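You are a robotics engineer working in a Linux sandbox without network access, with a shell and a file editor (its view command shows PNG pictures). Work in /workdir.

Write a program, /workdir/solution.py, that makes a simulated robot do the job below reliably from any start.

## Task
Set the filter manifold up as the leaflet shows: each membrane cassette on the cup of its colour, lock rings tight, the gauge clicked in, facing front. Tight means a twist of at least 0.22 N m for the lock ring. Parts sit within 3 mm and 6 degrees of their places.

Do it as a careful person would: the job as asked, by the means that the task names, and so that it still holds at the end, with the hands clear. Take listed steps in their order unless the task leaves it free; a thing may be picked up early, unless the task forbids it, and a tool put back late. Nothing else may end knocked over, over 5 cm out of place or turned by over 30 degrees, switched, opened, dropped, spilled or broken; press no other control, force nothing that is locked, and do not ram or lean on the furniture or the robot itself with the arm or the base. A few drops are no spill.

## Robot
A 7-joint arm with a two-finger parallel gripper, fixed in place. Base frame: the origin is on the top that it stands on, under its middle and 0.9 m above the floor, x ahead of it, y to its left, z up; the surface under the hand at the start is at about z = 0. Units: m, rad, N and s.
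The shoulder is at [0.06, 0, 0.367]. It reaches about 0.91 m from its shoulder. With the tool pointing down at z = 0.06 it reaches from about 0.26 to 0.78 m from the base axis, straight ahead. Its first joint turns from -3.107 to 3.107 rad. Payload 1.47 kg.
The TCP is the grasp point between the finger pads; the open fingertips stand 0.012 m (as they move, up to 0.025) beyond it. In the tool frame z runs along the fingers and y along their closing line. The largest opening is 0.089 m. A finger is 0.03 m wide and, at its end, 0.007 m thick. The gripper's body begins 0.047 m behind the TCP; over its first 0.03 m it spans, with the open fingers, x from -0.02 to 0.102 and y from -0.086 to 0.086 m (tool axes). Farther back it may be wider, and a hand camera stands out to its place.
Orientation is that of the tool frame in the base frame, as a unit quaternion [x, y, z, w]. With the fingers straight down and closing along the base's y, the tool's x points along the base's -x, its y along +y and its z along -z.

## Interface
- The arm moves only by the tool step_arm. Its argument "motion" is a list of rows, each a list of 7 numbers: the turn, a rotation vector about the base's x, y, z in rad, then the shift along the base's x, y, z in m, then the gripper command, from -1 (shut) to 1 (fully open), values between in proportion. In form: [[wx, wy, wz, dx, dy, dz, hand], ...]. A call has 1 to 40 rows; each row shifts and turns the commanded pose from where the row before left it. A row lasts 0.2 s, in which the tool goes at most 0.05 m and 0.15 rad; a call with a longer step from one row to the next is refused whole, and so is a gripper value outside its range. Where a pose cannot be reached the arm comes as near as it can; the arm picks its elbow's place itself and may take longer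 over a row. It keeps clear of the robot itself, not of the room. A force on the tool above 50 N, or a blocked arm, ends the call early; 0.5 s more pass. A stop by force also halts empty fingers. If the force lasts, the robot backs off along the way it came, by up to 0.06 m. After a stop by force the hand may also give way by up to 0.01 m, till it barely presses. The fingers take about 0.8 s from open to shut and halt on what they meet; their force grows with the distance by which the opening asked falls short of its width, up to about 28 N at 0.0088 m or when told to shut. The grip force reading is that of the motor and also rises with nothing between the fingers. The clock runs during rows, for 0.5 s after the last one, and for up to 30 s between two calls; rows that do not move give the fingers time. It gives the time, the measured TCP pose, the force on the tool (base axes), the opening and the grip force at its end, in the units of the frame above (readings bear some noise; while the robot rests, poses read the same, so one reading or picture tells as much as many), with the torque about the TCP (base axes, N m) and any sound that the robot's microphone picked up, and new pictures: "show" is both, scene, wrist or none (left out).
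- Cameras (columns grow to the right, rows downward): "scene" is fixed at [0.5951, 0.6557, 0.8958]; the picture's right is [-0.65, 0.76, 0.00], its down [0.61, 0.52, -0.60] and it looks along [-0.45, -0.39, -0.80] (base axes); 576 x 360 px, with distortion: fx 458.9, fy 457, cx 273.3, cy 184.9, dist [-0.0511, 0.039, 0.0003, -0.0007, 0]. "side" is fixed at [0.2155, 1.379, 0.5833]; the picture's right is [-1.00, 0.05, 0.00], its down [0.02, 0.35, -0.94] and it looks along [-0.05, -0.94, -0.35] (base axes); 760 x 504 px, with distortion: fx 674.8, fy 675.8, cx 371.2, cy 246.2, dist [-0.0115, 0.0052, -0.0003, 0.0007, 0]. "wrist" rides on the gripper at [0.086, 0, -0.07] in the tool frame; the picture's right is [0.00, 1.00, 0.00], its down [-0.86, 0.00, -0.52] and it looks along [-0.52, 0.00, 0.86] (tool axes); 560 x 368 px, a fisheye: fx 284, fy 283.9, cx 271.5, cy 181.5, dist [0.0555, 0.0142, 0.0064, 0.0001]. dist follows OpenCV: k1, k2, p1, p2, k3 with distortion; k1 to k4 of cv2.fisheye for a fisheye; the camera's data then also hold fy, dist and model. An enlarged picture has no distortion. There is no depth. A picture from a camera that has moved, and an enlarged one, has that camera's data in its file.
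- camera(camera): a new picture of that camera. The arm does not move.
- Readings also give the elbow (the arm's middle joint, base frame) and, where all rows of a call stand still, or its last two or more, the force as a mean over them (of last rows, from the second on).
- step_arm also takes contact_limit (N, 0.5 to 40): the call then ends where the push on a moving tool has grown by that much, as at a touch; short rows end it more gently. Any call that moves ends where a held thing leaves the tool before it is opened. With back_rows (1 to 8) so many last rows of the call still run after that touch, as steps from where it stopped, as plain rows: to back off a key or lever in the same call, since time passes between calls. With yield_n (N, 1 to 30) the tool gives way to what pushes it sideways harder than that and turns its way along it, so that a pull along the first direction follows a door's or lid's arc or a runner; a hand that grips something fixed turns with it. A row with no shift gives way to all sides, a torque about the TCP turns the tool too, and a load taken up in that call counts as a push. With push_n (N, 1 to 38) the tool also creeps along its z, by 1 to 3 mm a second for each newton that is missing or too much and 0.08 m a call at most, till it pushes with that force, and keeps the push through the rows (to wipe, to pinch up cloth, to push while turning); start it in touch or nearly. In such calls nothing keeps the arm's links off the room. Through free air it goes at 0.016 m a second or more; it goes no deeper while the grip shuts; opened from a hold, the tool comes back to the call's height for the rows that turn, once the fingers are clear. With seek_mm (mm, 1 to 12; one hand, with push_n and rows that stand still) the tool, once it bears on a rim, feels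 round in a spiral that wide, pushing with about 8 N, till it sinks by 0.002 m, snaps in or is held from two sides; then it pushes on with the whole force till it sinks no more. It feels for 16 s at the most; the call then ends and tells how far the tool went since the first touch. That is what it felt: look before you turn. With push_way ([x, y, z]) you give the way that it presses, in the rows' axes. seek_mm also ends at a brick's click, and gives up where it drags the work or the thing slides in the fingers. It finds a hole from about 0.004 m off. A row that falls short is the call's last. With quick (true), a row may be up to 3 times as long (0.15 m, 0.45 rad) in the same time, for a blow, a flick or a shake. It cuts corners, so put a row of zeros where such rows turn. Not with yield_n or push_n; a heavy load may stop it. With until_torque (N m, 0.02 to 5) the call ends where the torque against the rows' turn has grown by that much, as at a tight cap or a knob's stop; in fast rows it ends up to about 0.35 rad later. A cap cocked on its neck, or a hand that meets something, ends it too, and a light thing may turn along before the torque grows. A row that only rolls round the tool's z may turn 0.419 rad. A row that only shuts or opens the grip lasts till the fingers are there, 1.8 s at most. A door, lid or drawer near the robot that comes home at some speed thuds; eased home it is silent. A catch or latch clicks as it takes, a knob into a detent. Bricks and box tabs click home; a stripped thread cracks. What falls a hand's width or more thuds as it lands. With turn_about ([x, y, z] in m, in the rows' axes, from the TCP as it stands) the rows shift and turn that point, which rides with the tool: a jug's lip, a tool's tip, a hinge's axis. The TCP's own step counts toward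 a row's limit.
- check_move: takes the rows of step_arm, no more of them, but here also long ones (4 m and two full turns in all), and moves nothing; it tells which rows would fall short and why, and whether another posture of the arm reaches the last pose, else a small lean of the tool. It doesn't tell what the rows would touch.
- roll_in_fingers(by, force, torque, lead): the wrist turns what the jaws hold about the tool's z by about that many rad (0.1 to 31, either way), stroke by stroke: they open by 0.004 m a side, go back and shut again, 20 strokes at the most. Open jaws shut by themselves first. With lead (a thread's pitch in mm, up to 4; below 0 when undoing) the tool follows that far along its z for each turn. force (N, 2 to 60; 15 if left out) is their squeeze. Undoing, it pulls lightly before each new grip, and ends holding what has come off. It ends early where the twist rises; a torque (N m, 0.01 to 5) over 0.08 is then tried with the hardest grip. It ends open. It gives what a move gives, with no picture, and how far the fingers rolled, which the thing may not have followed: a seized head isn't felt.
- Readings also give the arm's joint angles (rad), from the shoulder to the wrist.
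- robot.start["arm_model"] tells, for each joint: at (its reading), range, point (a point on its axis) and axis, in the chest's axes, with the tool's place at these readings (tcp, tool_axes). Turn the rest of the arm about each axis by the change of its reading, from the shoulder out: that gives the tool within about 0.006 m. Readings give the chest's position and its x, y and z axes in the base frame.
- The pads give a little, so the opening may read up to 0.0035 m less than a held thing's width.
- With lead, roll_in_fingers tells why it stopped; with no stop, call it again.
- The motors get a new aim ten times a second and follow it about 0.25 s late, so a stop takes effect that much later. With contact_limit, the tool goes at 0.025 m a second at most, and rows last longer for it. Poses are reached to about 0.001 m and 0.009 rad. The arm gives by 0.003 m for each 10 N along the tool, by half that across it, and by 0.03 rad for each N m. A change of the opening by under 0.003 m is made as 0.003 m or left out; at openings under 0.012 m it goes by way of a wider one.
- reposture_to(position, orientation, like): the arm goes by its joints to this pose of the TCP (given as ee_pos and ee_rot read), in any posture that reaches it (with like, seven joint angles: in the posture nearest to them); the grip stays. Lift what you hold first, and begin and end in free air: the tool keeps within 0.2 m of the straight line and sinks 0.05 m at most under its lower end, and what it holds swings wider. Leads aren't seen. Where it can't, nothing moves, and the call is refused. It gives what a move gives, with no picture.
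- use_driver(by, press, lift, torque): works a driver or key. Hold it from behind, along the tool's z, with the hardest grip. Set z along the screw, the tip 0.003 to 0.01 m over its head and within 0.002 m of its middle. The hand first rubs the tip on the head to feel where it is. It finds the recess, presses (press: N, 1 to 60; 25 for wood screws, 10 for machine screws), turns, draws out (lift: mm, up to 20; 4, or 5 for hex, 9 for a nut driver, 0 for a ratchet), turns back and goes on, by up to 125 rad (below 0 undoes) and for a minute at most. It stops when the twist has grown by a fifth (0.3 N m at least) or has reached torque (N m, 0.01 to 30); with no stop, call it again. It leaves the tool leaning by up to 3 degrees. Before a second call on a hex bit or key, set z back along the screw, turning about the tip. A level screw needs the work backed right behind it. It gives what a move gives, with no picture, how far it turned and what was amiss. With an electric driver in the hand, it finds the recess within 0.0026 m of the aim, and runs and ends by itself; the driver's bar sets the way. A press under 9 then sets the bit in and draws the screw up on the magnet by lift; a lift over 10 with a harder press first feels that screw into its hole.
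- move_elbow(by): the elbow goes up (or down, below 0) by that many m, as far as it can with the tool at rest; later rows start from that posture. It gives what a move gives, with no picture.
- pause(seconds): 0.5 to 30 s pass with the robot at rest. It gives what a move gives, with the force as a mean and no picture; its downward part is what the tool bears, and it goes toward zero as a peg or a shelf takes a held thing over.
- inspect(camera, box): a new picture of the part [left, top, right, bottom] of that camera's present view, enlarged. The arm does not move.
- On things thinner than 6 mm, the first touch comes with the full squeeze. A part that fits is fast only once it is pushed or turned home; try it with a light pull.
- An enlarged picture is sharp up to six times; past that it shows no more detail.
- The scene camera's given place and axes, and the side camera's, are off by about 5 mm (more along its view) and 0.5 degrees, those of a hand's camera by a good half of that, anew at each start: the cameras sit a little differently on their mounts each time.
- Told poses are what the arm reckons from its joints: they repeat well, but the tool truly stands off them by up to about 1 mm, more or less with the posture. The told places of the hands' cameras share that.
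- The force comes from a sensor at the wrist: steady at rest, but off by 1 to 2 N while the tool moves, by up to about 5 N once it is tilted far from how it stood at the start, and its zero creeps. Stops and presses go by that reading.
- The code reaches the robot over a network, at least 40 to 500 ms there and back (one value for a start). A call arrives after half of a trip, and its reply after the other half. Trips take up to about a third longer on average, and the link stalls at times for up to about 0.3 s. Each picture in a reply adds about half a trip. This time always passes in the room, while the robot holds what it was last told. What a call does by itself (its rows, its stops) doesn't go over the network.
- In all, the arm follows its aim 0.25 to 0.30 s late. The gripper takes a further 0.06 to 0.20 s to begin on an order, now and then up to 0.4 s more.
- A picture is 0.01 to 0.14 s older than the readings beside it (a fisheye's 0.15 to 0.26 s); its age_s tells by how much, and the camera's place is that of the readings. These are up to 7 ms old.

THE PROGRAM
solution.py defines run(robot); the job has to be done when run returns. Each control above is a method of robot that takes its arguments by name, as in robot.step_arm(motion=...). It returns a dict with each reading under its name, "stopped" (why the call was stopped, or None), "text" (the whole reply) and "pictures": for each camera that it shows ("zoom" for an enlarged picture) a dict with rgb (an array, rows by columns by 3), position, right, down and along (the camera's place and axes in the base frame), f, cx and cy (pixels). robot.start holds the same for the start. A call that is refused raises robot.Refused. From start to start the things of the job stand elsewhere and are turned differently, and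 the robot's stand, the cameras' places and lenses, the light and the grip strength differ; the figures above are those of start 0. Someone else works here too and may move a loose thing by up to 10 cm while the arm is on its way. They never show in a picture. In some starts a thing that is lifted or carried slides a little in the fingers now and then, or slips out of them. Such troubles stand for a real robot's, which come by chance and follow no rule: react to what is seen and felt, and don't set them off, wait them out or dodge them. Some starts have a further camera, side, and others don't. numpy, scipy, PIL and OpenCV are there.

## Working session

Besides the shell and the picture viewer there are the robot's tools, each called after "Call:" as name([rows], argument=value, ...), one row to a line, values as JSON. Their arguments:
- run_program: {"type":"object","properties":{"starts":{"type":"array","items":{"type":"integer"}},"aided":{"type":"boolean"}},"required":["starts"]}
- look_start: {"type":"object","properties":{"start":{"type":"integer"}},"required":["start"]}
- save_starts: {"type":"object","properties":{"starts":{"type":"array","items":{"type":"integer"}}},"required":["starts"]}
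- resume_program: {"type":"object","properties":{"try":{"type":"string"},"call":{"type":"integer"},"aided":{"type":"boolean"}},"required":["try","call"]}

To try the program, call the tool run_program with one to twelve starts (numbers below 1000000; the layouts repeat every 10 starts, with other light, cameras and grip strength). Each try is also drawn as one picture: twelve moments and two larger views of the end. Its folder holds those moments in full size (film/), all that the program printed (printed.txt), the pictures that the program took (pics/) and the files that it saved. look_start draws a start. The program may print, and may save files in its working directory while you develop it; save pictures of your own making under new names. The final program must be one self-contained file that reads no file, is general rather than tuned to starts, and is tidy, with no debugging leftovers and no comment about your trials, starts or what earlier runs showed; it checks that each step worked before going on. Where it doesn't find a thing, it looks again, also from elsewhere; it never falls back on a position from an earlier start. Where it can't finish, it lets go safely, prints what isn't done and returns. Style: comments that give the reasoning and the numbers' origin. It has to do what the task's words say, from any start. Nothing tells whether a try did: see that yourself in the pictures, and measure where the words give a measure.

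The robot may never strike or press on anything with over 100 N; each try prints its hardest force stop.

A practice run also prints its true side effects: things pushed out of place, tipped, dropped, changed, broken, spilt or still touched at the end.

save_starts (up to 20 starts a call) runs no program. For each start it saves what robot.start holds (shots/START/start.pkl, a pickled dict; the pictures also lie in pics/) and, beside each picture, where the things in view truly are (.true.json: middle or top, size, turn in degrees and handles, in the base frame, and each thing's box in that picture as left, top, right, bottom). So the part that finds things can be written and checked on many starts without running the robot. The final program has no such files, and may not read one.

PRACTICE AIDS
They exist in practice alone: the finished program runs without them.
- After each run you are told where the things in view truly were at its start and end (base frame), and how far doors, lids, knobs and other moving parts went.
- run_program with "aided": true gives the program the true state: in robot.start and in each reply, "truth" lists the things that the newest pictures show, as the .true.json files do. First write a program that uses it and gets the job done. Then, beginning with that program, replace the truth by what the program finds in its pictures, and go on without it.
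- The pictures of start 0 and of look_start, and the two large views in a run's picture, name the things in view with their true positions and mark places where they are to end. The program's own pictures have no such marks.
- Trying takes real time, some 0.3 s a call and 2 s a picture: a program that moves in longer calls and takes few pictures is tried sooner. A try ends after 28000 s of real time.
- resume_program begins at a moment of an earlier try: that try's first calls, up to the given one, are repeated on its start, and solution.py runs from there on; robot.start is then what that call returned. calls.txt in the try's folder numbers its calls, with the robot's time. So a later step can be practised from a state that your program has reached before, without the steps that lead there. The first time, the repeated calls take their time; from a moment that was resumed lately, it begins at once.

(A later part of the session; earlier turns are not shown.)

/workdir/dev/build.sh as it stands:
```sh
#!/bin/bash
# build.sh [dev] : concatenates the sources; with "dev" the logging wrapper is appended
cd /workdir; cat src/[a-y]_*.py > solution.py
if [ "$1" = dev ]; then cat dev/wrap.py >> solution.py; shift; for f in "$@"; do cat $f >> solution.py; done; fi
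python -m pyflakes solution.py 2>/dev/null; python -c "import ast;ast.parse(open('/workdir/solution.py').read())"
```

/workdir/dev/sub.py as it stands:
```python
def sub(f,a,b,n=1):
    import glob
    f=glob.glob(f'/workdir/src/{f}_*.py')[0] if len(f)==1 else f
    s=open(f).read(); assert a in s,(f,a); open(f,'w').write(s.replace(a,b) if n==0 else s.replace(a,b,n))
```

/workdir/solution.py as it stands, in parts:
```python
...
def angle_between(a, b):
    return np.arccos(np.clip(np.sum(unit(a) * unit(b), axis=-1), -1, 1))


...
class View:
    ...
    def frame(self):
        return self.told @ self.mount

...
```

```bash
cd /workdir; cat runs/054_start172/log.txt | cut -c1-220
```

```text
[6 1414s] width 0.0198
[10 1419s] aim [-0.4  0.2 -4. ] tool [-0.4 -0.1 -1.4] [-2.4  1.4  7.3] 
[11 1420s] aim [-0.9  0.4 -5.5] tool [-0.4  0.  -1.4] [-2.4  0.8  8.4] 
[12 1421s] aim [-1.4  0.5 -7. ] tool [-0.3  0.  -1.5] [-4.4  1.6 12.2] 
[13 1422s] aim [-2.3  0.8 -8.5] tool [-0.4  0.  -1.5] [-3.9  1.8 13.4] 
[14 1423s] aim [ -3.1   1.1 -10. ] tool [-0.6  0.1 -1.6] [-3.4  1.4 15.5] 
[15 1424s] aim [ -3.6   1.2 -11.5] tool [-0.5  0.1 -1.6] [-4.2  1.8 17.3] 
[16 1426s]    step_arm stop: None heard snap F [-1.8, 0.9, 17.9] z 0.089
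[16 1426s] aim [ -4.4   1.4 -13. ] tool [-1.1  0.4 -2.3] [-4.1  1.5 18.8] snap
[17 1426s] aim [ 0.   0.  -3.4] tool [-1.   0.3 -2.3] [-3.3  1.2  4.6] snap
[17 1426s] press 18.799999999999997 snap F [-3.3  1.2  4.6] (0s)
[17 1426s] push 18.799999999999997
[18 1428s] aim [ 0.   0.  -2.3] tool [-1.   0.3 -2.3] [-2.1  0.7  2.8] snap
[19 1429s] aim [ 0.   0.  -2.3] tool [-0.8  0.3 -3.5] [0.2 0.1 0.4] snap
[20 1431s] aim [ 0.  0. 60.] tool [-0.8  0.1 59.5] [ 0.5 -0.2  0.6] snap
[20 1431s] cpu 0.890442679 real 51.5811882019043
```

```bash
cd /workdir; dev/build.sh; wc -l solution.py; awk 'length > 120 {print FILENAME": "FNR": "length}' src/*.py; grep -n -i "trial\|truth\|debug\|practice\|layout\| run \|runs \|starts\|start [0-9]\|earlier\|open(\|pickle\|print(" solution.py | cut -c1-170; grep -n "fitted" solution.py | cut -c1-140; sed -n 1,60p solution.py
```

```text
2338 solution.py
src/h_eye.py: 153: 121
503:# wall lines.  Poses are found by how well the picture's edges run along that outline, which
670:        run = unit(self.project(points + 0.1 * MM * along) - self.project(points))
675:    """How well edges run along the outline for each offset of the pose: about 0 by chance, 1 at best.
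810:# Held by its faces, its rims run along the pads' own edges and tell nothing.
957:                and all(earlier in self.stack for earlier in ORDER[:ORDER.index(kind)] if kind is not GAUGE)
1357:    starts = pose(axes, middle - axes @ kind.middle)
1359:    for start in foremost([climb(views, kind.rough, start, [(15, 3)], np.eye(3), others) for start in starts], 8):
1711:    def face(self, shape, frame, middle, earlier):
1712:        """Go to where the camera sees a shape well, from another side than in the `earlier` views."""
1718:        for view in earlier:
1877:        starts = frame @ SPINS[:24 if kind is GAUGE else 1:12]  # a gauge may face either way
1881:            fits = [locate(views, kind, start, 12, others, np.radians(range(-16, 17, 8))) for start in starts]
2239:        The thread takes 19 rad at 0.03 N m; then the twist rises by 0.8 N m a rad.  So the ring is run down
2309:                print(f"{kind.name} ({seat.name}): {trouble}")
2335:        print(f"Stopped: {trouble}.  Not done: {left or 'the whole job'}.")
2337:        print("The manifold is set up.")
4:fitted one by one.  Each part is measured just before it is gripped, again in the fingers, and once
747:        fitted = nudged(frame, spread @ x[:count])
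748:        return [shifted(fitted, view.told[:3, :len(aside)] @ aside) for view, aside in zip(views, asides)]
852:    seat: float  # when fitted
935:    """A cup (named by its colour) or the gauge's port, and the kinds of part that have been fitted on it."""
944:    def fitted(self, kind):
978:        return [(own, self.frame)] + [(kind.shape, self.fitted(kind)) for kind in self.stack]
987:        return own + [solid for kind in self.stack for solid in placed(kind.bulk, self.fitted(kind))]
1052:        """How many parts of a kind are neither fitted nor known to lie somewhere."""
1914:        wanted = seat.fitted(kind)
"""Set up the three-cup filter manifold in the leaflet's order.

The wrist camera surveys the bench; then supports, cassettes, funnels, lock rings and the gauge are
fitted one by one.  Each part is measured just before it is gripped, again in the fingers, and once
more on its seat.  Lengths are in metres and angles in radians unless a name or comment says mm.
"""
import copy
import heapq
from contextlib import suppress
from dataclasses import dataclass, field
from functools import cache, cached_property, lru_cache
from itertools import combinations, permutations

import cv2
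import numpy as np
from scipy.optimize import least_squares
from scipy.spatial.transform import Rotation

MM = 0.001
UP = np.array([0.0, 0.0, 1.0])


class Failed(Exception):
    """A step did not work; the text says which and why."""


class Slipped(Failed):
    """The part in the fingers got away."""


def unit(v):
    return v / np.maximum(np.linalg.norm(v, axis=-1, keepdims=True), 1e-12)


def wrap(angle):
    return (angle + np.pi) % (2 * np.pi) - np.pi


def turn(axis, angle):
    """Rotation matrices about coordinate axis 0, 1 or 2, for one angle or an array of them."""
    angle = np.asarray(angle, float)
    i, j = (axis + 1) % 3, (axis + 2) % 3
    m = np.zeros(angle.shape + (3, 3))
    m[..., axis, axis] = 1
    m[..., i, i] = m[..., j, j] = np.cos(angle)
    m[..., j, i] = np.sin(angle)
    m[..., i, j] = -np.sin(angle)
    return m


def rotation(vector):
    return Rotation.from_rotvec(vector).as_matrix()


def rotation_vector(matrix):
    return Rotation.from_matrix(matrix).as_rotvec()


def pose(axes=None, place=None):
    """4 x 4 transforms from axes (as columns) and places; either may be a stack."""
```

```bash
cd /workdir; sed -n 140,170p src/h_eye.py; grep -n "look_on" src/*.py | cut -c1-150; grep -n "def look_on" -A42 src/j_scout.py
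```

```text
    def spread(sink, slide, pitch):
        pivot = np.cross(y, frame[:3, 3] - pads)
        return np.array([[*down * sink * MM, 0, 0, 0], [*side * slide * MM, 0, 0, 0], [*y * 0.5 * MM, 0, 0, 0],
                         [*pivot * pitch, *y * pitch], [0, 0, 0, *x * 0.008]]).T

    def shown(start):
        return max(len(view.outline(shape, start, 2 * MM)[0]), 1)

    def worth(start, scores, offsets=0, doubt=1):
        """The edges that a pose explains, so that none wins by hiding some of its outline.  Against others
        that look the same, it gives up 0.01 a mm sideways, 0.002 a mm downward and 0.005 a degree."""
        moved = carry(start @ np.linalg.inv(frame), [pads])[0] + offsets - pads
        unlikely = 10 * np.abs(moved @ side) + 2 * np.abs(moved @ down) + 0.3 * angle_between(start[:3, 2], frame[:3, 2])
        return (scores - 0.2) * shown(start) / shown(frame) - doubt * unlikely

    def best(start, offsets, step):
        scores = worth(start, match([view], shape, start, offsets, step), offsets)
        return scores.max(), shifted(start, offsets[scores.argmax()])

    sinks, slides = np.meshgrid(np.arange(-0.008, 2 * kind.middle[2], 1.5 * MM), np.arange(-9, 10, 1.5) * MM)
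    tries = []
    for pitch in np.radians(range(-32, 33, 4) if bumped or kind is not GAUGE else [0]):
        pitched = pose(rotation(pitch * y), pads) @ shifted(frame, -pads)
        _, start = best(pitched, np.outer(sinks, down) + np.outer(slides, side), 1.5 * MM)
        tries.append(best(start, grid(1.5 * MM, 0.5 * MM, np.array([down, side, y])), 0.5 * MM))
    fits = [refine([view], shape, start, spread(2, 0.7, 0.05)) for start in foremost(tries, 3)]
    slid = max(fits, key=lambda fit: worth(*fit, doubt=1.5))
    kept = refine([view], shape, frame, spread(0.6, 0.6, 0.012))
    return slid if worth(*slid, doubt=0.5) > worth(*kept) + 0.08 else kept

src/j_scout.py:167:                            self.look_on(seat, kind)
src/j_scout.py:239:    def look_on(self, seat, kind, in_view=False):
src/j_scout.py:280:                while seat.stack and not self.look_on(seat, seat.stack.pop(), in_view=not sides):
src/k_job.py:263:        self.scout.look_on(seat, seat.stack.pop())
src/k_job.py:282:        ring = self.scout.look_on(seat, seat.stack.pop(), in_view=True)
src/k_job.py:323:            self.scout.look_on(seat, kind, in_view=kind is not GAUGE)
src/k_job.py:340:            self.scout.look_on(seat, kind)
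239:    def look_on(self, seat, kind, in_view=False):
240-        """Look for a part on a seat from up to three sides; returns it, or None if it isn't there.
241-
242-        One that sits right is noted on the seat's stack, any other among the loose parts.
243-        """
244-        wanted = seat.fitted(kind)
245-        middle = carry(wanted, [kind.middle])[0]
246-        views, others = [], self.bench.shapes(middle)
247-        for _ in range(3):
248-            seat.stack.append(kind)  # till more is known, the arm keeps clear of it
249-            if in_view and not views or self.face(kind.shape, wanted, middle, views):
250-                views.append(self.eye.close(middle, kind.size + (0.02 if views else 0.008)))
251-            seat.stack.pop()
252-            found, quality = locate_seated(views, kind, wanted, others) if views else (wanted, 0)
253-            part = described(views, kind, found)
254-            if quality > 0.85 * kind.clarity and seat.takes(part):
255-                seat.stack.append(kind)
256-                return part
257-        if len(views) < 2:
258-            return None
259-        found, quality = likeliest(views, kind, [(found, quality), locate_askew(views, kind, middle, others)], others)
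260-        part = described(views, kind, found)
261-        if quality < 0.85 * kind.clarity or not self.bench.lacks(part):
262-            return None
263-        if seat.takes(part):
264-            seat.stack.append(kind)
265-        else:
266-            self.bench.add(part)
267-        return part
268-
269-    def audit(self, near):
270-        """Make sure that the seats round a place of trouble are still there, with their parts on them."""
271-        for seat in self.bench.seats:
272-            if np.linalg.norm((seat.middle - near)[:2]) < 0.12 and not seat.fast:
273-                sides = []
274-                while len(sides) < 3 and self.face(seat.shape, seat.frame, seat.middle, sides):
275-                    if self.measure_seat(seat):
276-                        break
277-                    sides.append(self.eye.view_from(self.arm.tool, self.arm.opening))
278-                else:
279-                    self.find_seats()
280-                while seat.stack and not self.look_on(seat, seat.stack.pop(), in_view=not sides):
281-                    continue
```

```bash
cd /workdir; cat > /tmp/e.py <<'E'
exec(open('/workdir/dev/sub.py').read())
sub('h', '''        unlikely = 10 * np.abs(moved @ side) + 2 * np.abs(moved @ down) + 0.3 * angle_between(start[:3, 2], frame[:3, 2])
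''', '''        tipped = angle_between(start[:3, 2], frame[:3, 2])
        unlikely = 10 * np.abs(moved @ side) + 2 * np.abs(moved @ down) + 0.3 * tipped
''')
E
python /tmp/e.py; dev/build.sh; python -m pyflakes solution.py; tail -5 solution.py; rm -rf /tmp/src_055; cp -r src /tmp/src_055; cp solution.py /tmp/solution_055.py
```

```text
        left = ", ".join(f"{kind.name} ({seat.name})" for kind, seat in job.bench.steps_left())
        print(f"Stopped: {trouble}.  Not done: {left or 'the whole job'}.")
    else:
        print("The manifold is set up.")
    job.leave()
python3.13: No module named pyflakes
```

Call:
run_program(starts=[280,281,282,283,284,285,286,287,288,289], aided=false)

```text
start 280: the program ran to its end; ended at 1403 s after 756 calls; force stops 0; side effects: none; picture: runs/055_start280/film.png
truly, at the start (base frame, m): filter manifold middle [0.26, 0.082, 0.038], turned -92.0 degrees; filter support middle [0.133, -0.146, 0.023], turned -107.0 degrees; blue membrane cassette middle [0.113, 0.269, 0.006], turned -69.0 degrees; filter funnel middle [0.233, 0.321, 0.038], turned -81.0 degrees; filter support middle [0.115, -0.203, 0.023], turned -107.0 degrees; yellow membrane cassette middle [0.088, 0.449, 0.006], turned -60.0 degrees; filter funnel middle [0.295, 0.318, 0.038], turned -108.0 degrees; filter support middle [0.098, -0.26, 0.023], turned -107.0 degrees; red membrane cassette middle [0.163, 0.292, 0.006], turned -80.0 degrees; filter funnel middle [0.164, 0.486, 0.038], turned -94.0 degrees; lock ring middle [0.227, -0.141, 0.016], turned -69.0 degrees; lock ring middle [0.326, -0.179, 0.016], turned -124.0 degrees; lock ring middle [0.233, -0.27, 0.016], turned -58.0 degrees; vacuum gauge middle [0.08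, -0.318, 0.04], turned -107.0 degrees; filter manifold leaflet middle [0.506, 0.166, 0.133], turned -108.0 degrees; lock nut middle [0.31, 0.68, 0.011], turned -90.0 degrees
truly, at the end (base frame, m): filter manifold middle [0.259, 0.082, 0.038], turned -92.0 degrees; filter support middle [0.256, -0.018, 0.066], turned -50.0 degrees; blue membrane cassette middle [0.261, 0.162, 0.084], turned -169.0 degrees; filter funnel middle [0.256, -0.017, 0.121], turned -152.0 degrees; yellow membrane cassette middle [0.259, 0.073, 0.084], turned -129.0 degrees; filter funnel middle [0.259, 0.073, 0.121], turned -167.0 degrees; filter support middle [0.261, 0.162, 0.066], turned -5.0 degrees; red membrane cassette middle [0.256, -0.018, 0.084], turned -150.0 degrees; filter funnel middle [0.261, 0.162, 0.121], turned -165.0 degrees; lock ring middle [0.256, -0.018, 0.084], turned -90.0 degrees; lock ring middle [0.259, 0.072, 0.084], turned -105.0 degrees; lock ring middle [0.262, 0.162, 0.084], turned -49.0 degrees; vacuum gauge middle [0.254, -0.07, 0.074], turned -91.0 degrees; stem holder middle [0.106, -0.232, 0.01], turned -107.0 degrees; filter manifold leaflet middle [0.506, 0.166, 0.133], turned -108.0 degrees
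lock ring (blue): the part slipped out of the fingers
The manifold is set up.

start 281: the program ran to its end; ended at 1227 s after 700 calls; force stops 0; side effects: none; picture: runs/055_start281/film.png
truly, at the start (base frame, m): filter manifold middle [0.291, 0.098, 0.038], turned -115.0 degrees; filter support middle [0.081, -0.153, 0.023], turned -60.0 degrees; blue membrane cassette middle [0.125, 0.249, 0.006], turned -86.0 degrees; filter funnel middle [0.317, 0.324, 0.038], turned -77.0 degrees; filter support middle [0.112, -0.205, 0.023], turned -60.0 degrees; yellow membrane cassette middle [0.164, 0.363, 0.006], turned -94.0 degrees; filter funnel middle [0.243, 0.39, 0.038], turned -67.0 degrees; filter support middle [0.142, -0.256, 0.023], turned -60.0 degrees; red membrane cassette middle [0.079, 0.284, 0.006], turned -56.0 degrees; filter funnel middle [0.359, 0.493, 0.038], turned -115.0 degrees; lock ring middle [0.266, -0.159, 0.016], turned -102.0 degrees; lock ring middle [0.348, -0.21, 0.016], turned -67.0 degrees; lock ring middle [0.261, -0.322, 0.016], turned -107.0 degrees; vacuum gauge middle [0.173, -0.308, 0.04], turned -60.0 degrees; filter manifold leaflet middle [0.565, 0.055, 0.133], turned -102.0 degrees
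truly, at the end (base frame, m): filter manifold middle [0.291, 0.098, 0.038], turned -115.0 degrees; filter support middle [0.25, 0.007, 0.066], turned 36.0 degrees; blue membrane cassette middle [0.324, 0.172, 0.084], turned -119.0 degrees; filter funnel middle [0.25, 0.007, 0.121], turned -129.0 degrees; filter support middle [0.287, 0.089, 0.066], turned 34.0 degrees; yellow membrane cassette middle [0.287, 0.089, 0.084], turned -157.0 degrees; filter funnel middle [0.286, 0.088, 0.121], turned -92.0 degrees; filter support middle [0.324, 0.171, 0.066], turned 48.0 degrees; red membrane cassette middle [0.25, 0.007, 0.084], turned -119.0 degrees; filter funnel middle [0.324, 0.171, 0.121], turned 146.0 degrees; lock ring middle [0.249, 0.007, 0.084], turned -149.0 degrees; lock ring middle [0.287, 0.089, 0.084], turned -50.0 degrees; lock ring middle [0.324, 0.171, 0.084], turned -136.0 degrees; vacuum gauge middle [0.228, -0.04, 0.074], turned -115.0 degrees; stem holder middle [0.127, -0.231, 0.01], turned -60.0 degrees; filter manifold leaflet middle [0.565, 0.055, 0.133], turned -102.0 degrees
The manifold is set up.

start 282: the program ran to its end; ended at 1438 s after 782 calls; force stops 0; side effects: none; picture: runs/055_start282/film.png
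truly, at the start (base frame, m): filter manifold middle [0.472, -0.157, 0.038], turned -24.0 degrees; filter support middle [0.566, -0.394, 0.023], turned -26.0 degrees; blue membrane cassette middle [0.318, 0.112, 0.006], turned -36.0 degrees; filter funnel middle [0.355, 0.039, 0.038], turned -72.0 degrees; filter support middle [0.62, -0.42, 0.023], turned -26.0 degrees; yellow membrane cassette middle [0.201, 0.027, 0.006], turned -34.0 degrees; filter funnel middle [0.302, 0.186, 0.038], turned -53.0 degrees; filter support middle [0.673, -0.447, 0.023], turned -26.0 degrees; red membrane cassette middle [0.2, -0.067, 0.006], turned -8.0 degrees; filter funnel middle [0.195, 0.191, 0.038], turned -49.0 degrees; lock ring middle [0.728, -0.179, 0.016], turned -57.0 degrees; lock ring middle [0.691, -0.264, 0.016], turned -57.0 degrees; lock ring middle [0.837, -0.268, 0.016], turned -56.0 degrees; vacuum gauge middle [0.727, -0.473, 0.04], turned -26.0 degrees
truly, at the end (base frame, m): filter manifold middle [0.472, -0.157, 0.038], turned -24.0 degrees; filter support middle [0.564, -0.197, 0.066], turned 9.0 degrees; blue membrane cassette middle [0.399, -0.125, 0.084], turned -36.0 degrees; filter funnel middle [0.481, -0.16, 0.121], turned -110.0 degrees; filter support middle [0.481, -0.16, 0.066], turned 12.0 degrees; yellow membrane cassette middle [0.481, -0.16, 0.084], turned 24.0 degrees; filter funnel middle [0.398, -0.125, 0.121], turned -91.0 degrees; filter support middle [0.399, -0.125, 0.066], turned 144.0 degrees; red membrane cassette middle [0.564, -0.197, 0.084], turned -113.0 degrees; filter funnel middle [0.564, -0.196, 0.121], turned -144.0 degrees; lock ring middle [0.481, -0.161, 0.084], turned -131.0 degrees; lock ring middle [0.564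, -0.197, 0.084], turned -87.0 degrees; lock ring middle [0.399, -0.125, 0.084], turned -180.0 degrees; vacuum gauge middle [0.611, -0.218, 0.074], turned -24.0 degrees; stem holder middle [0.646, -0.433, 0.01], turned -26.0 degrees; filter manifold leaflet middle [0.63, 0.102, 0.133], turned -38.0 degrees
gauge (port): the part would not go onto its seat
The manifold is set up.

start 283: the program ran to its end; ended at 1426 s after 662 calls; force stops 0; side effects: none; picture: runs/055_start283/film.png
truly, at the start (base frame, m): filter manifold middle [0.309, 0.091, 0.038], turned -85.0 degrees; filter support middle [0.175, -0.184, 0.023], turned -106.0 degrees; blue membrane cassette middle [0.148, 0.362, 0.006], turned -110.0 degrees; filter funnel middle [0.273, 0.3, 0.038], turned -94.0 degrees; filter support middle [0.158, -0.241, 0.023], turned -106.0 degrees; yellow membrane cassette middle [0.051, 0.405, 0.006], turned -100.0 degrees; filter funnel middle [0.373, 0.315, 0.038], turned -105.0 degrees; filter support middle [0.141, -0.299, 0.023], turned -106.0 degrees; red membrane cassette middle [0.171, 0.256, 0.006], turned -65.0 degrees; filter funnel middle [0.267, 0.452, 0.038], turned -69.0 degrees; lock ring middle [0.333, -0.139, 0.016], turned -94.0 degrees; lock ring middle [0.294, -0.222, 0.016], turned -102.0 degrees; lock ring middle [0.267, -0.332, 0.016], turned -61.0 degrees; vacuum gauge middle [0.124, -0.356, 0.04], turned -106.0 degrees; filter manifold leaflet middle [0.541, 0.046, 0.133], turned -76.0 degrees
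truly, at the end (base frame, m): filter manifold middle [0.309, 0.091, 0.038], turned -85.0 degrees; filter support middle [0.316, -0.009, 0.066], turned -102.0 degrees; blue membrane cassette middle [0.302, 0.171, 0.084], turned -115.0 degrees; filter funnel middle [0.316, -0.009, 0.121], turned -108.0 degrees; filter support middle [0.309, 0.081, 0.066], turned -12.0 degrees; yellow membrane cassette middle [0.309, 0.081, 0.084], turned 118.0 degrees; filter funnel middle [0.309, 0.081, 0.121], turned -118.0 degrees; filter support middle [0.302, 0.171, 0.066], turned 78.0 degrees; red membrane cassette middle [0.317, -0.009, 0.084], turned -85.0 degrees; filter funnel middle [0.301, 0.171, 0.121], turned -155.0 degrees; lock ring middle [0.317, -0.009, 0.084], turned -52.0 degrees; lock ring middle [0.309, 0.081, 0.084], turned -102.0 degrees; lock ring middle [0.302, 0.171, 0.084], turned -46.0 degrees; vacuum gauge middle [0.321, -0.06, 0.074], turned -85.0 degrees; filter manifold leaflet middle [0.541, 0.046, 0.133], turned -76.0 degrees; stem holder middle [0.149, -0.27, 0.01], turned -106.0 degrees
The manifold is set up.

start 284: the program ran to its end; ended at 1353 s after 672 calls; force stops 0; side effects: none; picture: runs/055_start284/film.png
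truly, at the start (base frame, m): filter manifold middle [0.286, 0.244, 0.038], turned -88.0 degrees; filter support middle [0.189, 0.069, 0.023], turned -94.0 degrees; blue membrane cassette middle [0.279, 0.538, 0.006], turned -94.0 degrees; filter funnel middle [0.131, 0.42, 0.038], turned -98.0 degrees; filter support middle [0.184, 0.009, 0.023], turned -94.0 degrees; yellow membrane cassette middle [0.081, 0.58, 0.006], turned -91.0 degrees; filter funnel middle [0.298, 0.456, 0.038], turned -70.0 degrees; filter support middle [0.18, -0.051, 0.023], turned -94.0 degrees; red membrane cassette middle [0.119, 0.489, 0.006], turned -97.0 degrees; filter funnel middle [0.388, 0.608, 0.038], turned -115.0 degrees; lock ring middle [0.3, 0.018, 0.016], turned -91.0 degrees; lock ring middle [0.305, -0.051, 0.016], turned -92.0 degrees; lock ring middle [0.39, -0.093, 0.016], turned -78.0 degrees; vacuum gauge middle [0.176, -0.111, 0.04], turned -94.0 degrees; filter manifold leaflet middle [0.502, 0.203, 0.133], turned -99.0 degrees
truly, at the end (base frame, m): filter manifold middle [0.286, 0.244, 0.038], turned -88.0 degrees; filter support middle [0.284, 0.324, 0.066], turned 25.0 degrees; blue membrane cassette middle [0.284, 0.324, 0.084], turned -85.0 degrees; filter funnel middle [0.29, 0.143, 0.121], turned -160.0 degrees; filter support middle [0.29, 0.144, 0.066], turned -63.0 degrees; yellow membrane cassette middle [0.286, 0.234, 0.084], turned -174.0 degrees; filter funnel middle [0.287, 0.234, 0.121], turned -96.0 degrees; filter support middle [0.287, 0.234, 0.066], turned -167.0 degrees; red membrane cassette middle [0.29, 0.144, 0.084], turned -119.0 degrees; filter funnel middle [0.283, 0.324, 0.121], turned -95.0 degrees; lock ring middle [0.29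, 0.144, 0.084], turned -153.0 degrees; lock ring middle [0.286, 0.234, 0.084], turned -107.0 degrees; lock ring middle [0.283, 0.324, 0.084], turned -20.0 degrees; vacuum gauge middle [0.291, 0.092, 0.074], turned -88.0 degrees; filter manifold leaflet middle [0.502, 0.203, 0.133], turned -99.0 degrees; stem holder middle [0.183, -0.021, 0.01], turned -94.0 degrees
The manifold is set up.

start 285: the program ran to its end; ended at 1196 s after 690 calls; force stops 0; side effects: none; picture: runs/055_start285/film.png
truly, at the start (base frame, m): filter manifold middle [0.313, 0.261, 0.038], turned -87.0 degrees; filter support middle [0.2, 0.154, 0.023], turned -93.0 degrees; blue membrane cassette middle [0.078, 0.515, 0.006], turned -56.0 degrees; filter funnel middle [0.267, 0.519, 0.038], turned -119.0 degrees; filter support middle [0.198, 0.094, 0.023], turned -93.0 degrees; yellow membrane cassette middle [0.122, 0.612, 0.006], turned -114.0 degrees; filter funnel middle [0.236, 0.589, 0.038], turned -51.0 degrees; filter support middle [0.195, 0.034, 0.023], turned -93.0 degrees; red membrane cassette middle [0.14, 0.44, 0.006], turned -88.0 degrees; filter funnel middle [0.297, 0.674, 0.038], turned -66.0 degrees; lock ring middle [0.359, 0.027, 0.016], turned -84.0 degrees; lock ring middle [0.312, -0.052, 0.016], turned -109.0 degrees; lock ring middle [0.184, -0.177, 0.016], turned -94.0 degrees; vacuum gauge middle [0.192, -0.026, 0.04], turned -93.0 degrees; filter manifold leaflet middle [0.551, 0.237, 0.133], turned -93.0 degrees; stem holder middle [0.196, 0.064, 0.01], turned -93.0 degrees
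truly, at the end (base frame, m): filter manifold middle [0.313, 0.26, 0.038], turned -87.0 degrees; filter support middle [0.308, 0.34, 0.066], turned -119.0 degrees; blue membrane cassette middle [0.308, 0.34, 0.084], turned -89.0 degrees; filter funnel middle [0.318, 0.161, 0.121], turned 143.0 degrees; filter support middle [0.314, 0.25, 0.066], turned -105.0 degrees; yellow membrane cassette middle [0.314, 0.25, 0.084], turned -122.0 degrees; filter funnel middle [0.314, 0.25, 0.121], turned -122.0 degrees; filter support middle [0.318, 0.161, 0.066], turned -118.0 degrees; red membrane cassette middle [0.318, 0.161, 0.084], turned -108.0 degrees; filter funnel middle [0.308, 0.34, 0.121], turned 180.0 degrees; lock ring middle [0.309, 0.34, 0.084], turned -70.0 degrees; lock ring middle [0.313, 0.25, 0.084], turned 170.0 degrees; lock ring middle [0.318, 0.16, 0.084], turned -38.0 degrees; vacuum gauge middle [0.321, 0.108, 0.074], turned -87.0 degrees; filter manifold leaflet middle [0.551, 0.237, 0.133], turned -93.0 degrees; stem holder middle [0.196, 0.064, 0.01], turned -93.0 degrees
The manifold is set up.

start 286: the program ran to its end; ended at 1265 s after 710 calls; force stops 0; side effects: none; picture: runs/055_start286/film.png
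truly, at the start (base frame, m): filter manifold middle [0.232, 0.087, 0.038], turned -97.0 degrees; filter support middle [0.108, -0.162, 0.023], turned -114.0 degrees; blue membrane cassette middle [0.196, 0.379, 0.006], turned -78.0 degrees; filter funnel middle [0.243, 0.307, 0.038], turned -98.0 degrees; filter support middle [0.084, -0.217, 0.023], turned -114.0 degrees; yellow membrane cassette middle [0.256, 0.434, 0.006], turned -104.0 degrees; filter funnel middle [0.361, 0.415, 0.038], turned -92.0 degrees; filter support middle [0.06, -0.272, 0.023], turned -114.0 degrees; red membrane cassette middle [0.097, 0.258, 0.006], turned -119.0 degrees; filter funnel middle [0.226, 0.501, 0.038], turned -79.0 degrees; lock ring middle [0.376, -0.169, 0.016], turned -65.0 degrees; lock ring middle [0.214, -0.18, 0.016], turned -74.0 degrees; lock ring middle [0.223, -0.315, 0.016], turned -99.0 degrees; vacuum gauge middle [0.036, -0.327, 0.04], turned -114.0 degrees; filter manifold leaflet middle [0.482, 0.125, 0.133], turned -76.0 degrees
truly, at the end (base frame, m): filter manifold middle [0.231, 0.088, 0.038], turned -97.0 degrees; filter support middle [0.219, -0.011, 0.066], turned -3.0 degrees; blue membrane cassette middle [0.241, 0.167, 0.084], turned -94.0 degrees; filter funnel middle [0.219, -0.011, 0.121], turned 107.0 degrees; filter support middle [0.23, 0.078, 0.066], turned 0.0 degrees; yellow membrane cassette middle [0.23, 0.077, 0.084], turned -169.0 degrees; filter funnel middle [0.23, 0.077, 0.121], turned -130.0 degrees; filter support middle [0.242, 0.166, 0.066], turned 74.0 degrees; red membrane cassette middle [0.219, -0.011, 0.084], turned 60.0 degrees; filter funnel middle [0.241, 0.167, 0.121], turned -130.0 degrees; lock ring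 middle [0.242, 0.167, 0.084], turned -33.0 degrees; lock ring middle [0.219, -0.012, 0.084], turned -103.0 degrees; lock ring middle [0.23, 0.078, 0.084], turned -84.0 degrees; vacuum gauge middle [0.212, -0.063, 0.074], turned -97.0 degrees; filter manifold leaflet middle [0.482, 0.125, 0.133], turned -76.0 degrees; stem holder middle [0.072, -0.244, 0.01], turned -114.0 degrees
The manifold is set up.

start 287: the program ran to its end; ended at 1389 s after 687 calls; force stops 0; side effects: none; picture: runs/055_start287/film.png
truly, at the start (base frame, m): filter manifold middle [0.312, -0.05, 0.038], turned -87.0 degrees; filter support middle [0.123, -0.185, 0.023], turned -88.0 degrees; blue membrane cassette middle [0.121, 0.26, 0.006], turned -122.0 degrees; filter funnel middle [0.292, 0.157, 0.038], turned -104.0 degrees; filter support middle [0.126, -0.245, 0.023], turned -88.0 degrees; yellow membrane cassette middle [0.115, 0.352, 0.006], turned -114.0 degrees; filter funnel middle [0.241, 0.289, 0.038], turned -73.0 degrees; filter support middle [0.128, -0.305, 0.023], turned -88.0 degrees; red membrane cassette middle [0.207, 0.152, 0.006], turned -63.0 degrees; filter funnel middle [0.349, 0.302, 0.038], turned -54.0 degrees; lock ring middle [0.207, -0.198, 0.016], turned -88.0 degrees; lock ring middle [0.315, -0.332, 0.016], turned -122.0 degrees; lock ring middle [0.372, -0.451, 0.016], turned -84.0 degrees; vacuum gauge middle [0.131, -0.365, 0.04], turned -88.0 degrees; filter manifold leaflet middle [0.481, -0.061, 0.133], turned -90.0 degrees; stem holder middle [0.127, -0.275, 0.01], turned -88.0 degrees
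truly, at the end (base frame, m): filter manifold middle [0.312, -0.05, 0.038], turned -88.0 degrees; filter support middle [0.316, -0.151, 0.066], turned -70.0 degrees; blue membrane cassette middle [0.309, 0.029, 0.084], turned -171.0 degrees; filter funnel middle [0.317, -0.15, 0.121], turned 109.0 degrees; filter support middle [0.313, -0.06, 0.066], turned -24.0 degrees; yellow membrane cassette middle [0.313, -0.06, 0.084], turned -136.0 degrees; filter funnel middle [0.313, -0.06, 0.121], turned -117.0 degrees; filter support middle [0.309, 0.03, 0.066], turned 49.0 degrees; red membrane cassette middle [0.317, -0.15, 0.084], turned -143.0 degrees; filter funnel middle [0.309, 0.029, 0.121], turned -79.0 degrees; lock ring middle [0.316, -0.15, 0.084], turned -97.0 degrees; lock ring middle [0.312, -0.06, 0.084], turned -158.0 degrees; lock ring middle [0.308, 0.03, 0.084], turned -26.0 degrees; vacuum gauge middle [0.318, -0.202, 0.074], turned -88.0 degrees; filter manifold leaflet middle [0.481, -0.061, 0.133], turned -90.0 degrees; stem holder middle [0.127, -0.275, 0.01], turned -88.0 degrees
The manifold is set up.

start 288: the program ran to its end; ended at 1186 s after 687 calls; force stops 0; side effects: none; picture: runs/055_start288/film.png
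truly, at the start (base frame, m): filter manifold middle [0.224, -0.21, 0.038], turned -109.0 degrees; filter support middle [0.148, -0.435, 0.023], turned -75.0 degrees; blue membrane cassette middle [0.173, 0.053, 0.006], turned -54.0 degrees; filter funnel middle [0.369, 0.007, 0.038], turned -103.0 degrees; filter support middle [0.164, -0.493, 0.023], turned -75.0 degrees; yellow membrane cassette middle [0.31, 0.105, 0.006], turned -52.0 degrees; filter funnel middle [0.236, 0.089, 0.038], turned -91.0 degrees; filter support middle [0.18, -0.55, 0.023], turned -75.0 degrees; red membrane cassette middle [0.292, 0.028, 0.006], turned -90.0 degrees; filter funnel middle [0.384, 0.166, 0.038], turned -105.0 degrees; lock ring middle [0.383, -0.433, 0.016], turned -79.0 degrees; lock ring middle [0.298, -0.509, 0.016], turned -113.0 degrees; lock ring middle [0.369, -0.654, 0.016], turned -101.0 degrees; vacuum gauge middle [0.196, -0.608, 0.04], turned -75.0 degrees; lock nut middle [0.31, 0.38, 0.011], turned -90.0 degrees
truly, at the end (base frame, m): filter manifold middle [0.224, -0.209, 0.038], turned -109.0 degrees; filter support middle [0.193, -0.304, 0.066], turned -81.0 degrees; blue membrane cassette middle [0.251, -0.133, 0.084], turned -110.0 degrees; filter funnel middle [0.222, -0.218, 0.121], turned 150.0 degrees; filter support middle [0.222, -0.219, 0.066], turned -93.0 degrees; yellow membrane cassette middle [0.222, -0.219, 0.084], turned -47.0 degrees; filter funnel middle [0.193, -0.305, 0.121], turned -168.0 degrees; filter support middle [0.25, -0.133, 0.066], turned -35.0 degrees; red membrane cassette middle [0.193, -0.304, 0.084], turned -174.0 degrees; filter funnel middle [0.251, -0.133, 0.121], turned 180.0 degrees; lock ring middle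 [0.192, -0.304, 0.084], turned -115.0 degrees; lock ring middle [0.221, -0.219, 0.084], turned -32.0 degrees; lock ring middle [0.25, -0.133, 0.084], turned 161.0 degrees; vacuum gauge middle [0.176, -0.353, 0.074], turned -108.0 degrees; stem holder middle [0.172, -0.521, 0.01], turned -75.0 degrees
The manifold is set up.

start 289: the program ran to its end; ended at 1475 s after 751 calls; force stops 0; side effects: none; picture: runs/055_start289/film.png
truly, at the start (base frame, m): filter manifold middle [0.216, 0.286, 0.038], turned -109.0 degrees; filter support middle [0.169, 0.018, 0.023], turned -87.0 degrees; blue membrane cassette middle [0.238, 0.593, 0.006], turned -102.0 degrees; filter funnel middle [0.388, 0.511, 0.038], turned -109.0 degrees; filter support middle [0.172, -0.042, 0.023], turned -87.0 degrees; yellow membrane cassette middle [0.089, 0.51, 0.006], turned -58.0 degrees; filter funnel middle [0.355, 0.608, 0.038], turned -115.0 degrees; filter support middle [0.176, -0.102, 0.023], turned -87.0 degrees; red membrane cassette middle [0.198, 0.533, 0.006], turned -104.0 degrees; filter funnel middle [0.303, 0.543, 0.038], turned -57.0 degrees; lock ring middle [0.344, 0.027, 0.016], turned -81.0 degrees; lock ring middle [0.422, 0.012, 0.016], turned -109.0 degrees; lock ring middle [0.274, -0.168, 0.016], turned -121.0 degrees; vacuum gauge middle [0.179, -0.162, 0.04], turned -87.0 degrees; filter manifold leaflet middle [0.586, 0.287, 0.133], turned -102.0 degrees
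truly, at the end (base frame, m): filter manifold middle [0.217, 0.286, 0.038], turned -109.0 degrees; filter support middle [0.213, 0.277, 0.066], turned -36.0 degrees; blue membrane cassette middle [0.243, 0.362, 0.084], turned -129.0 degrees; filter funnel middle [0.214, 0.276, 0.121], turned 173.0 degrees; filter support middle [0.243, 0.362, 0.066], turned -35.0 degrees; yellow membrane cassette middle [0.213, 0.277, 0.084], turned -70.0 degrees; filter funnel middle [0.243, 0.362, 0.121], turned -105.0 degrees; filter support middle [0.184, 0.191, 0.066], turned -100.0 degrees; red membrane cassette middle [0.184, 0.191, 0.084], turned -135.0 degrees; filter funnel middle [0.184, 0.191, 0.121], turned -36.0 degrees; lock ring middle [0.213, 0.276, 0.084], turned -28.0 degrees; lock ring middle [0.243, 0.361, 0.084], turned -78.0 degrees; lock ring middle [0.184, 0.191, 0.084], turned -90.0 degrees; vacuum gauge middle [0.166, 0.142, 0.074], turned -109.0 degrees; stem holder middle [0.174, -0.072, 0.01], turned -87.0 degrees; filter manifold leaflet middle [0.586, 0.287, 0.133], turned -102.0 degrees
support (blue): the part slipped out of the fingers
The manifold is set up.
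```

View /workdir/runs/055_start282/film.png

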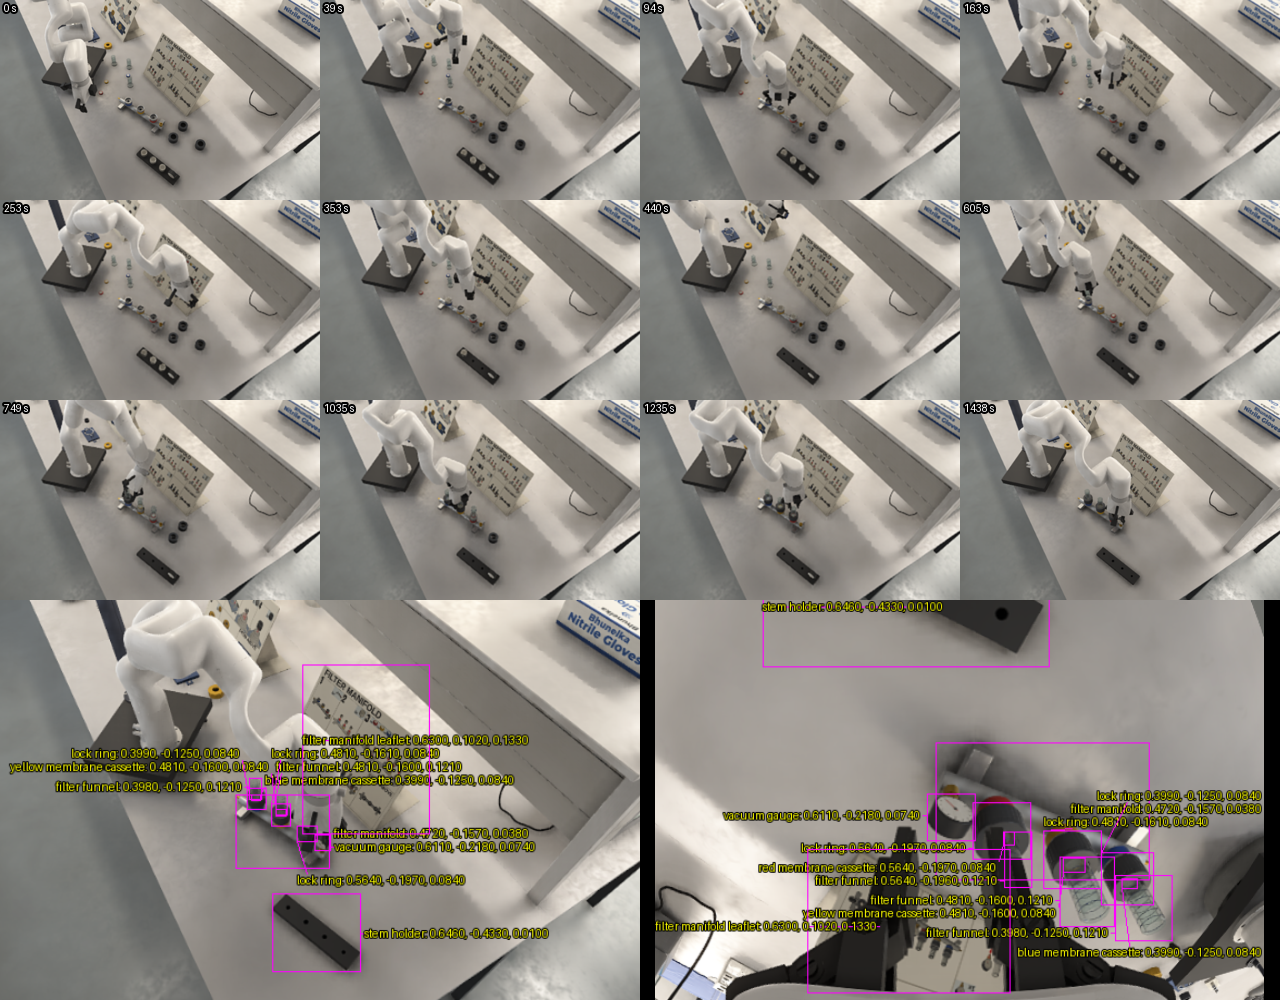

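```bash
cd /workdir; ls runs/055_start282 runs/055_start282/film; ls runs/055_start282/pics | grep png | tail -32 | tr '\n' ' '; echo; awk 'NR>=655' runs/055_start282/calls.txt | awk '{printf "%s:%s:%s ", $1,$2,substr($4,1,4)}'
```

```text
runs/055_start282:
calls.txt
film
film.png
pics
printed.txt
solution.py

runs/055_start282/film:
00_0s.png
01_39s.png
02_94s.png
03_163s.png
04_253s.png
05_353s.png
06_440s.png
07_605s.png
08_749s.png
09_1035s.png
10_1235s.png
11_1438s.png
536_zoom.png 546_zoom.png 551_zoom.png 599_zoom.png 605_zoom.png 613_zoom.png 619_zoom.png 620_zoom.png 630_zoom.png 635_zoom.png 682_zoom.png 688_zoom.png 696_zoom.png 704_zoom.png 708_zoom.png 717_zoom.png 723_zoom.png 735_zoom.png 743_zoom.png 749_zoom.png 750_zoom.png 760_zoom.png 761_zoom.png 771_zoom.png 772_zoom.png 785_zoom.png 794_zoom.png 798_zoom.png 806_zoom.png 812_zoom.png 813_zoom.png 831_zoom.png 
655:1268.9:chec 656:1270.7:step 657:1271.9:paus 658:1272.1:insp 659:1272.8:chec 660:1276.0:step 661:1277.9:step 662:1279.1:step 663:1280.8:step 664:1281.2:chec 665:1282.1:step 666:1283.4:paus 667:1283.6:insp 668:1285.3:chec 669:1286.6:step 670:1286.8:chec 671:1288.6:step 672:1289.8:paus 673:1290.0:insp 674:1291.4:chec 675:1293.8:step 676:1295.8:step 677:1296.9:step 678:1298.3:step 679:1300.2:step 680:1302.1:step 681:1306.0:repo 682:1307.2:repo 683:1308.4:paus 684:1308.6:insp 685:1309.3:chec 686:1312.1:step 687:1313.8:step 688:1315.2:step 689:1316.8:step 690:1318.7:step 691:1319.9:paus 692:1320.2:insp 693:1321.0:chec 694:1322.2:step 695:1322.4:chec 696:1325.7:step 697:1326.9:paus 698:1327.2:insp 699:1327.8:insp 700:1328.3:chec 701:1330.7:step 702:1332.8:step 703:1334.7:step 704:1336.0:step 705:1337.8:step 706:1338.1:chec 707:1339.1:step 708:1340.3:paus 709:1340.5:insp 710:1342.2:insp 711:1342.7:chec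 712:1345.1:step 713:1347.2:step 714:1349.0:step 715:1350.2:step 716:1352.0:step 717:1352.3:chec 718:1353.3:step 719:1354.5:paus 720:1354.7:insp 721:1356.1:insp 722:1356.7:chec 723:1359.1:step 724:1361.2:step 725:1363.0:step 726:1364.2:step 727:1366.0:step 728:1366.5:chec 729:1369.1:step 730:1369.3:chec 731:1370.5:step 732:1371.7:paus 733:1372.0:insp 734:1373.3:chec 735:1375.8:step 736:1377.5:step 737:1378.9:step 738:1380.3:step 739:1382.2:step 740:1384.0:repo 741:1385.2:paus 742:1385.4:insp 743:1387.8:step 744:1390.0:repo 745:1391.2:paus 746:1391.4:insp 747:1392.1:chec 748:1395.5:step 749:1397.3:step 750:1398.7:step 751:1400.2:step 752:1402.2:step 753:1403.4:paus 754:1403.6:insp 755:1404.5:chec 756:1405.8:step 757:1406.0:chec 758:1408.6:step 759:1409.8:paus 760:1410.0:insp 761:1410.7:insp 762:1411.1:chec 763:1413.5:step 764:1416.1:step 765:1417.4:step 766:1418.4:step 767:1419.3:step 768:1420.3:step 769:1421.2:step 770:1422.2:step 771:1423.2:step 772:1424.1:step 773:1425.1:step 774:1426.8:step 775:1428.2:step 776:1429.9:step 777:1432.6:repo 778:1433.8:paus 779:1434.0:insp 780:1434.7:chec 781:1437.5:step 
```

```bash
cd /workdir; python - <<'E'
from PIL import Image, ImageDraw
names=['735','743','749','750','760','761','771','772','785','806','812','813']
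W=400
sheet=Image.new('RGB',(W*4,330*3))
for i,n in enumerate(names):
    im=Image.open(f'runs/055_start282/pics/{n}_zoom.png').convert('RGB'); im.thumbnail((W,330)); ImageDraw.Draw(im).text((3,3),n,fill=(255,0,0))
    sheet.paste(im,(i%4*W,i//4*330))
sheet.save('/tmp/s282.png')
E
cat runs/055_start282/pics/749_zoom.json | head -c 900; cat dev/env.py | head -40
```

```text
{"position": [0.7204, -0.2653, 0.1938], "right": [-0.4008, -0.9161, -0.0024], "down": [-0.6332, 0.2751, 0.7234], "along": [-0.6622, 0.2915, -0.6903], "f": 511.4, "cx": 278.1, "cy": 145.0, "age_s": 0.177}import pickle,glob,json,sys,time
sys.path.insert(0,'/workdir/dev'); from mont import mont; import L
exec(''.join(open(f).read() for f in sorted(glob.glob('/workdir/src/[a-y]_*.py'))))
np.set_printoptions(precision=4,suppress=True,linewidth=200)
def zview(f,mount):
    c=pickle.load(open(f,'rb')); return View(c,c['w'],mount)
def overlay(v,items,k=1,spacing=1.5*MM,others=()):
    im=cv2.resize(v.rgb[...,::-1].copy(),None,fx=k,fy=k,interpolation=cv2.INTER_CUBIC)
    for shape,frame in items:
        P,n,s=v.outline(shape,frame,spacing,others)
        for u in v.project(P): cv2.circle(im,tuple(int(round(a*8)) for a in (u+.5)*k-.5),8,(0,255,0),-1,cv2.LINE_AA,3)
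    return im

def survey(n,mount=None): return [View(p,p['width'],pose() if mount is None else mount) for p in pickle.load(open(L.SURV[n],'rb'))]
def pic(run,no,mount=None):
    d=glob.glob(f'/workdir/runs/{run}*')[0]; p=pickle.load(open(f'{d}/v{no:03d}.pkl','rb')); p['rgb']=cv2.imdecode(p['rgb'],-1)
    v=View(p,p['w'],p['mount'] if mount is None else mount); v.p=p; v.no=no; return v
def fits(run): return pickle.load(open(glob.glob(f'/workdir/runs/{run}*')[0]+'/fits.pkl','rb'))
def show(ims,cols=4,size=380):
    cv2.imwrite('/workdir/dev/v.png',mont([cv2.resize(i,None,fx=size/max(i.shape),fy=size/max(i.shape),interpolation=cv2.INTER_AREA) for i in ims],cols))
KINDS={k.name:k for k in ORDER}
_w=open('/workdir/dev/wrap.py').read(); exec(_w[_w.index('def _load'):_w.index('_fit = Job.fit')])
class _FakeRobot:
    class Refused(Exception): pass
def job_from(f):
    S=pickle.load(open(glob.glob('/workdir/runs/'+f)[0],'rb')); r=_FakeRobot(); t=link_frames(S['joints'])[-1]
    r.start={'ee_pos':t[:3,3],'ee_rot':Rotation.from_matrix(t[:3,:3]).as_quat(),'joint angles':S['joints'],'grip_width':S['opening']}
    r.camera=lambda camera:{'pictures':{'wrist':dict(S['lens'],rgb=np.zeros((368,560,3),np.uint8))}}
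    j=Job(r); _load(j,S); return j,S
```

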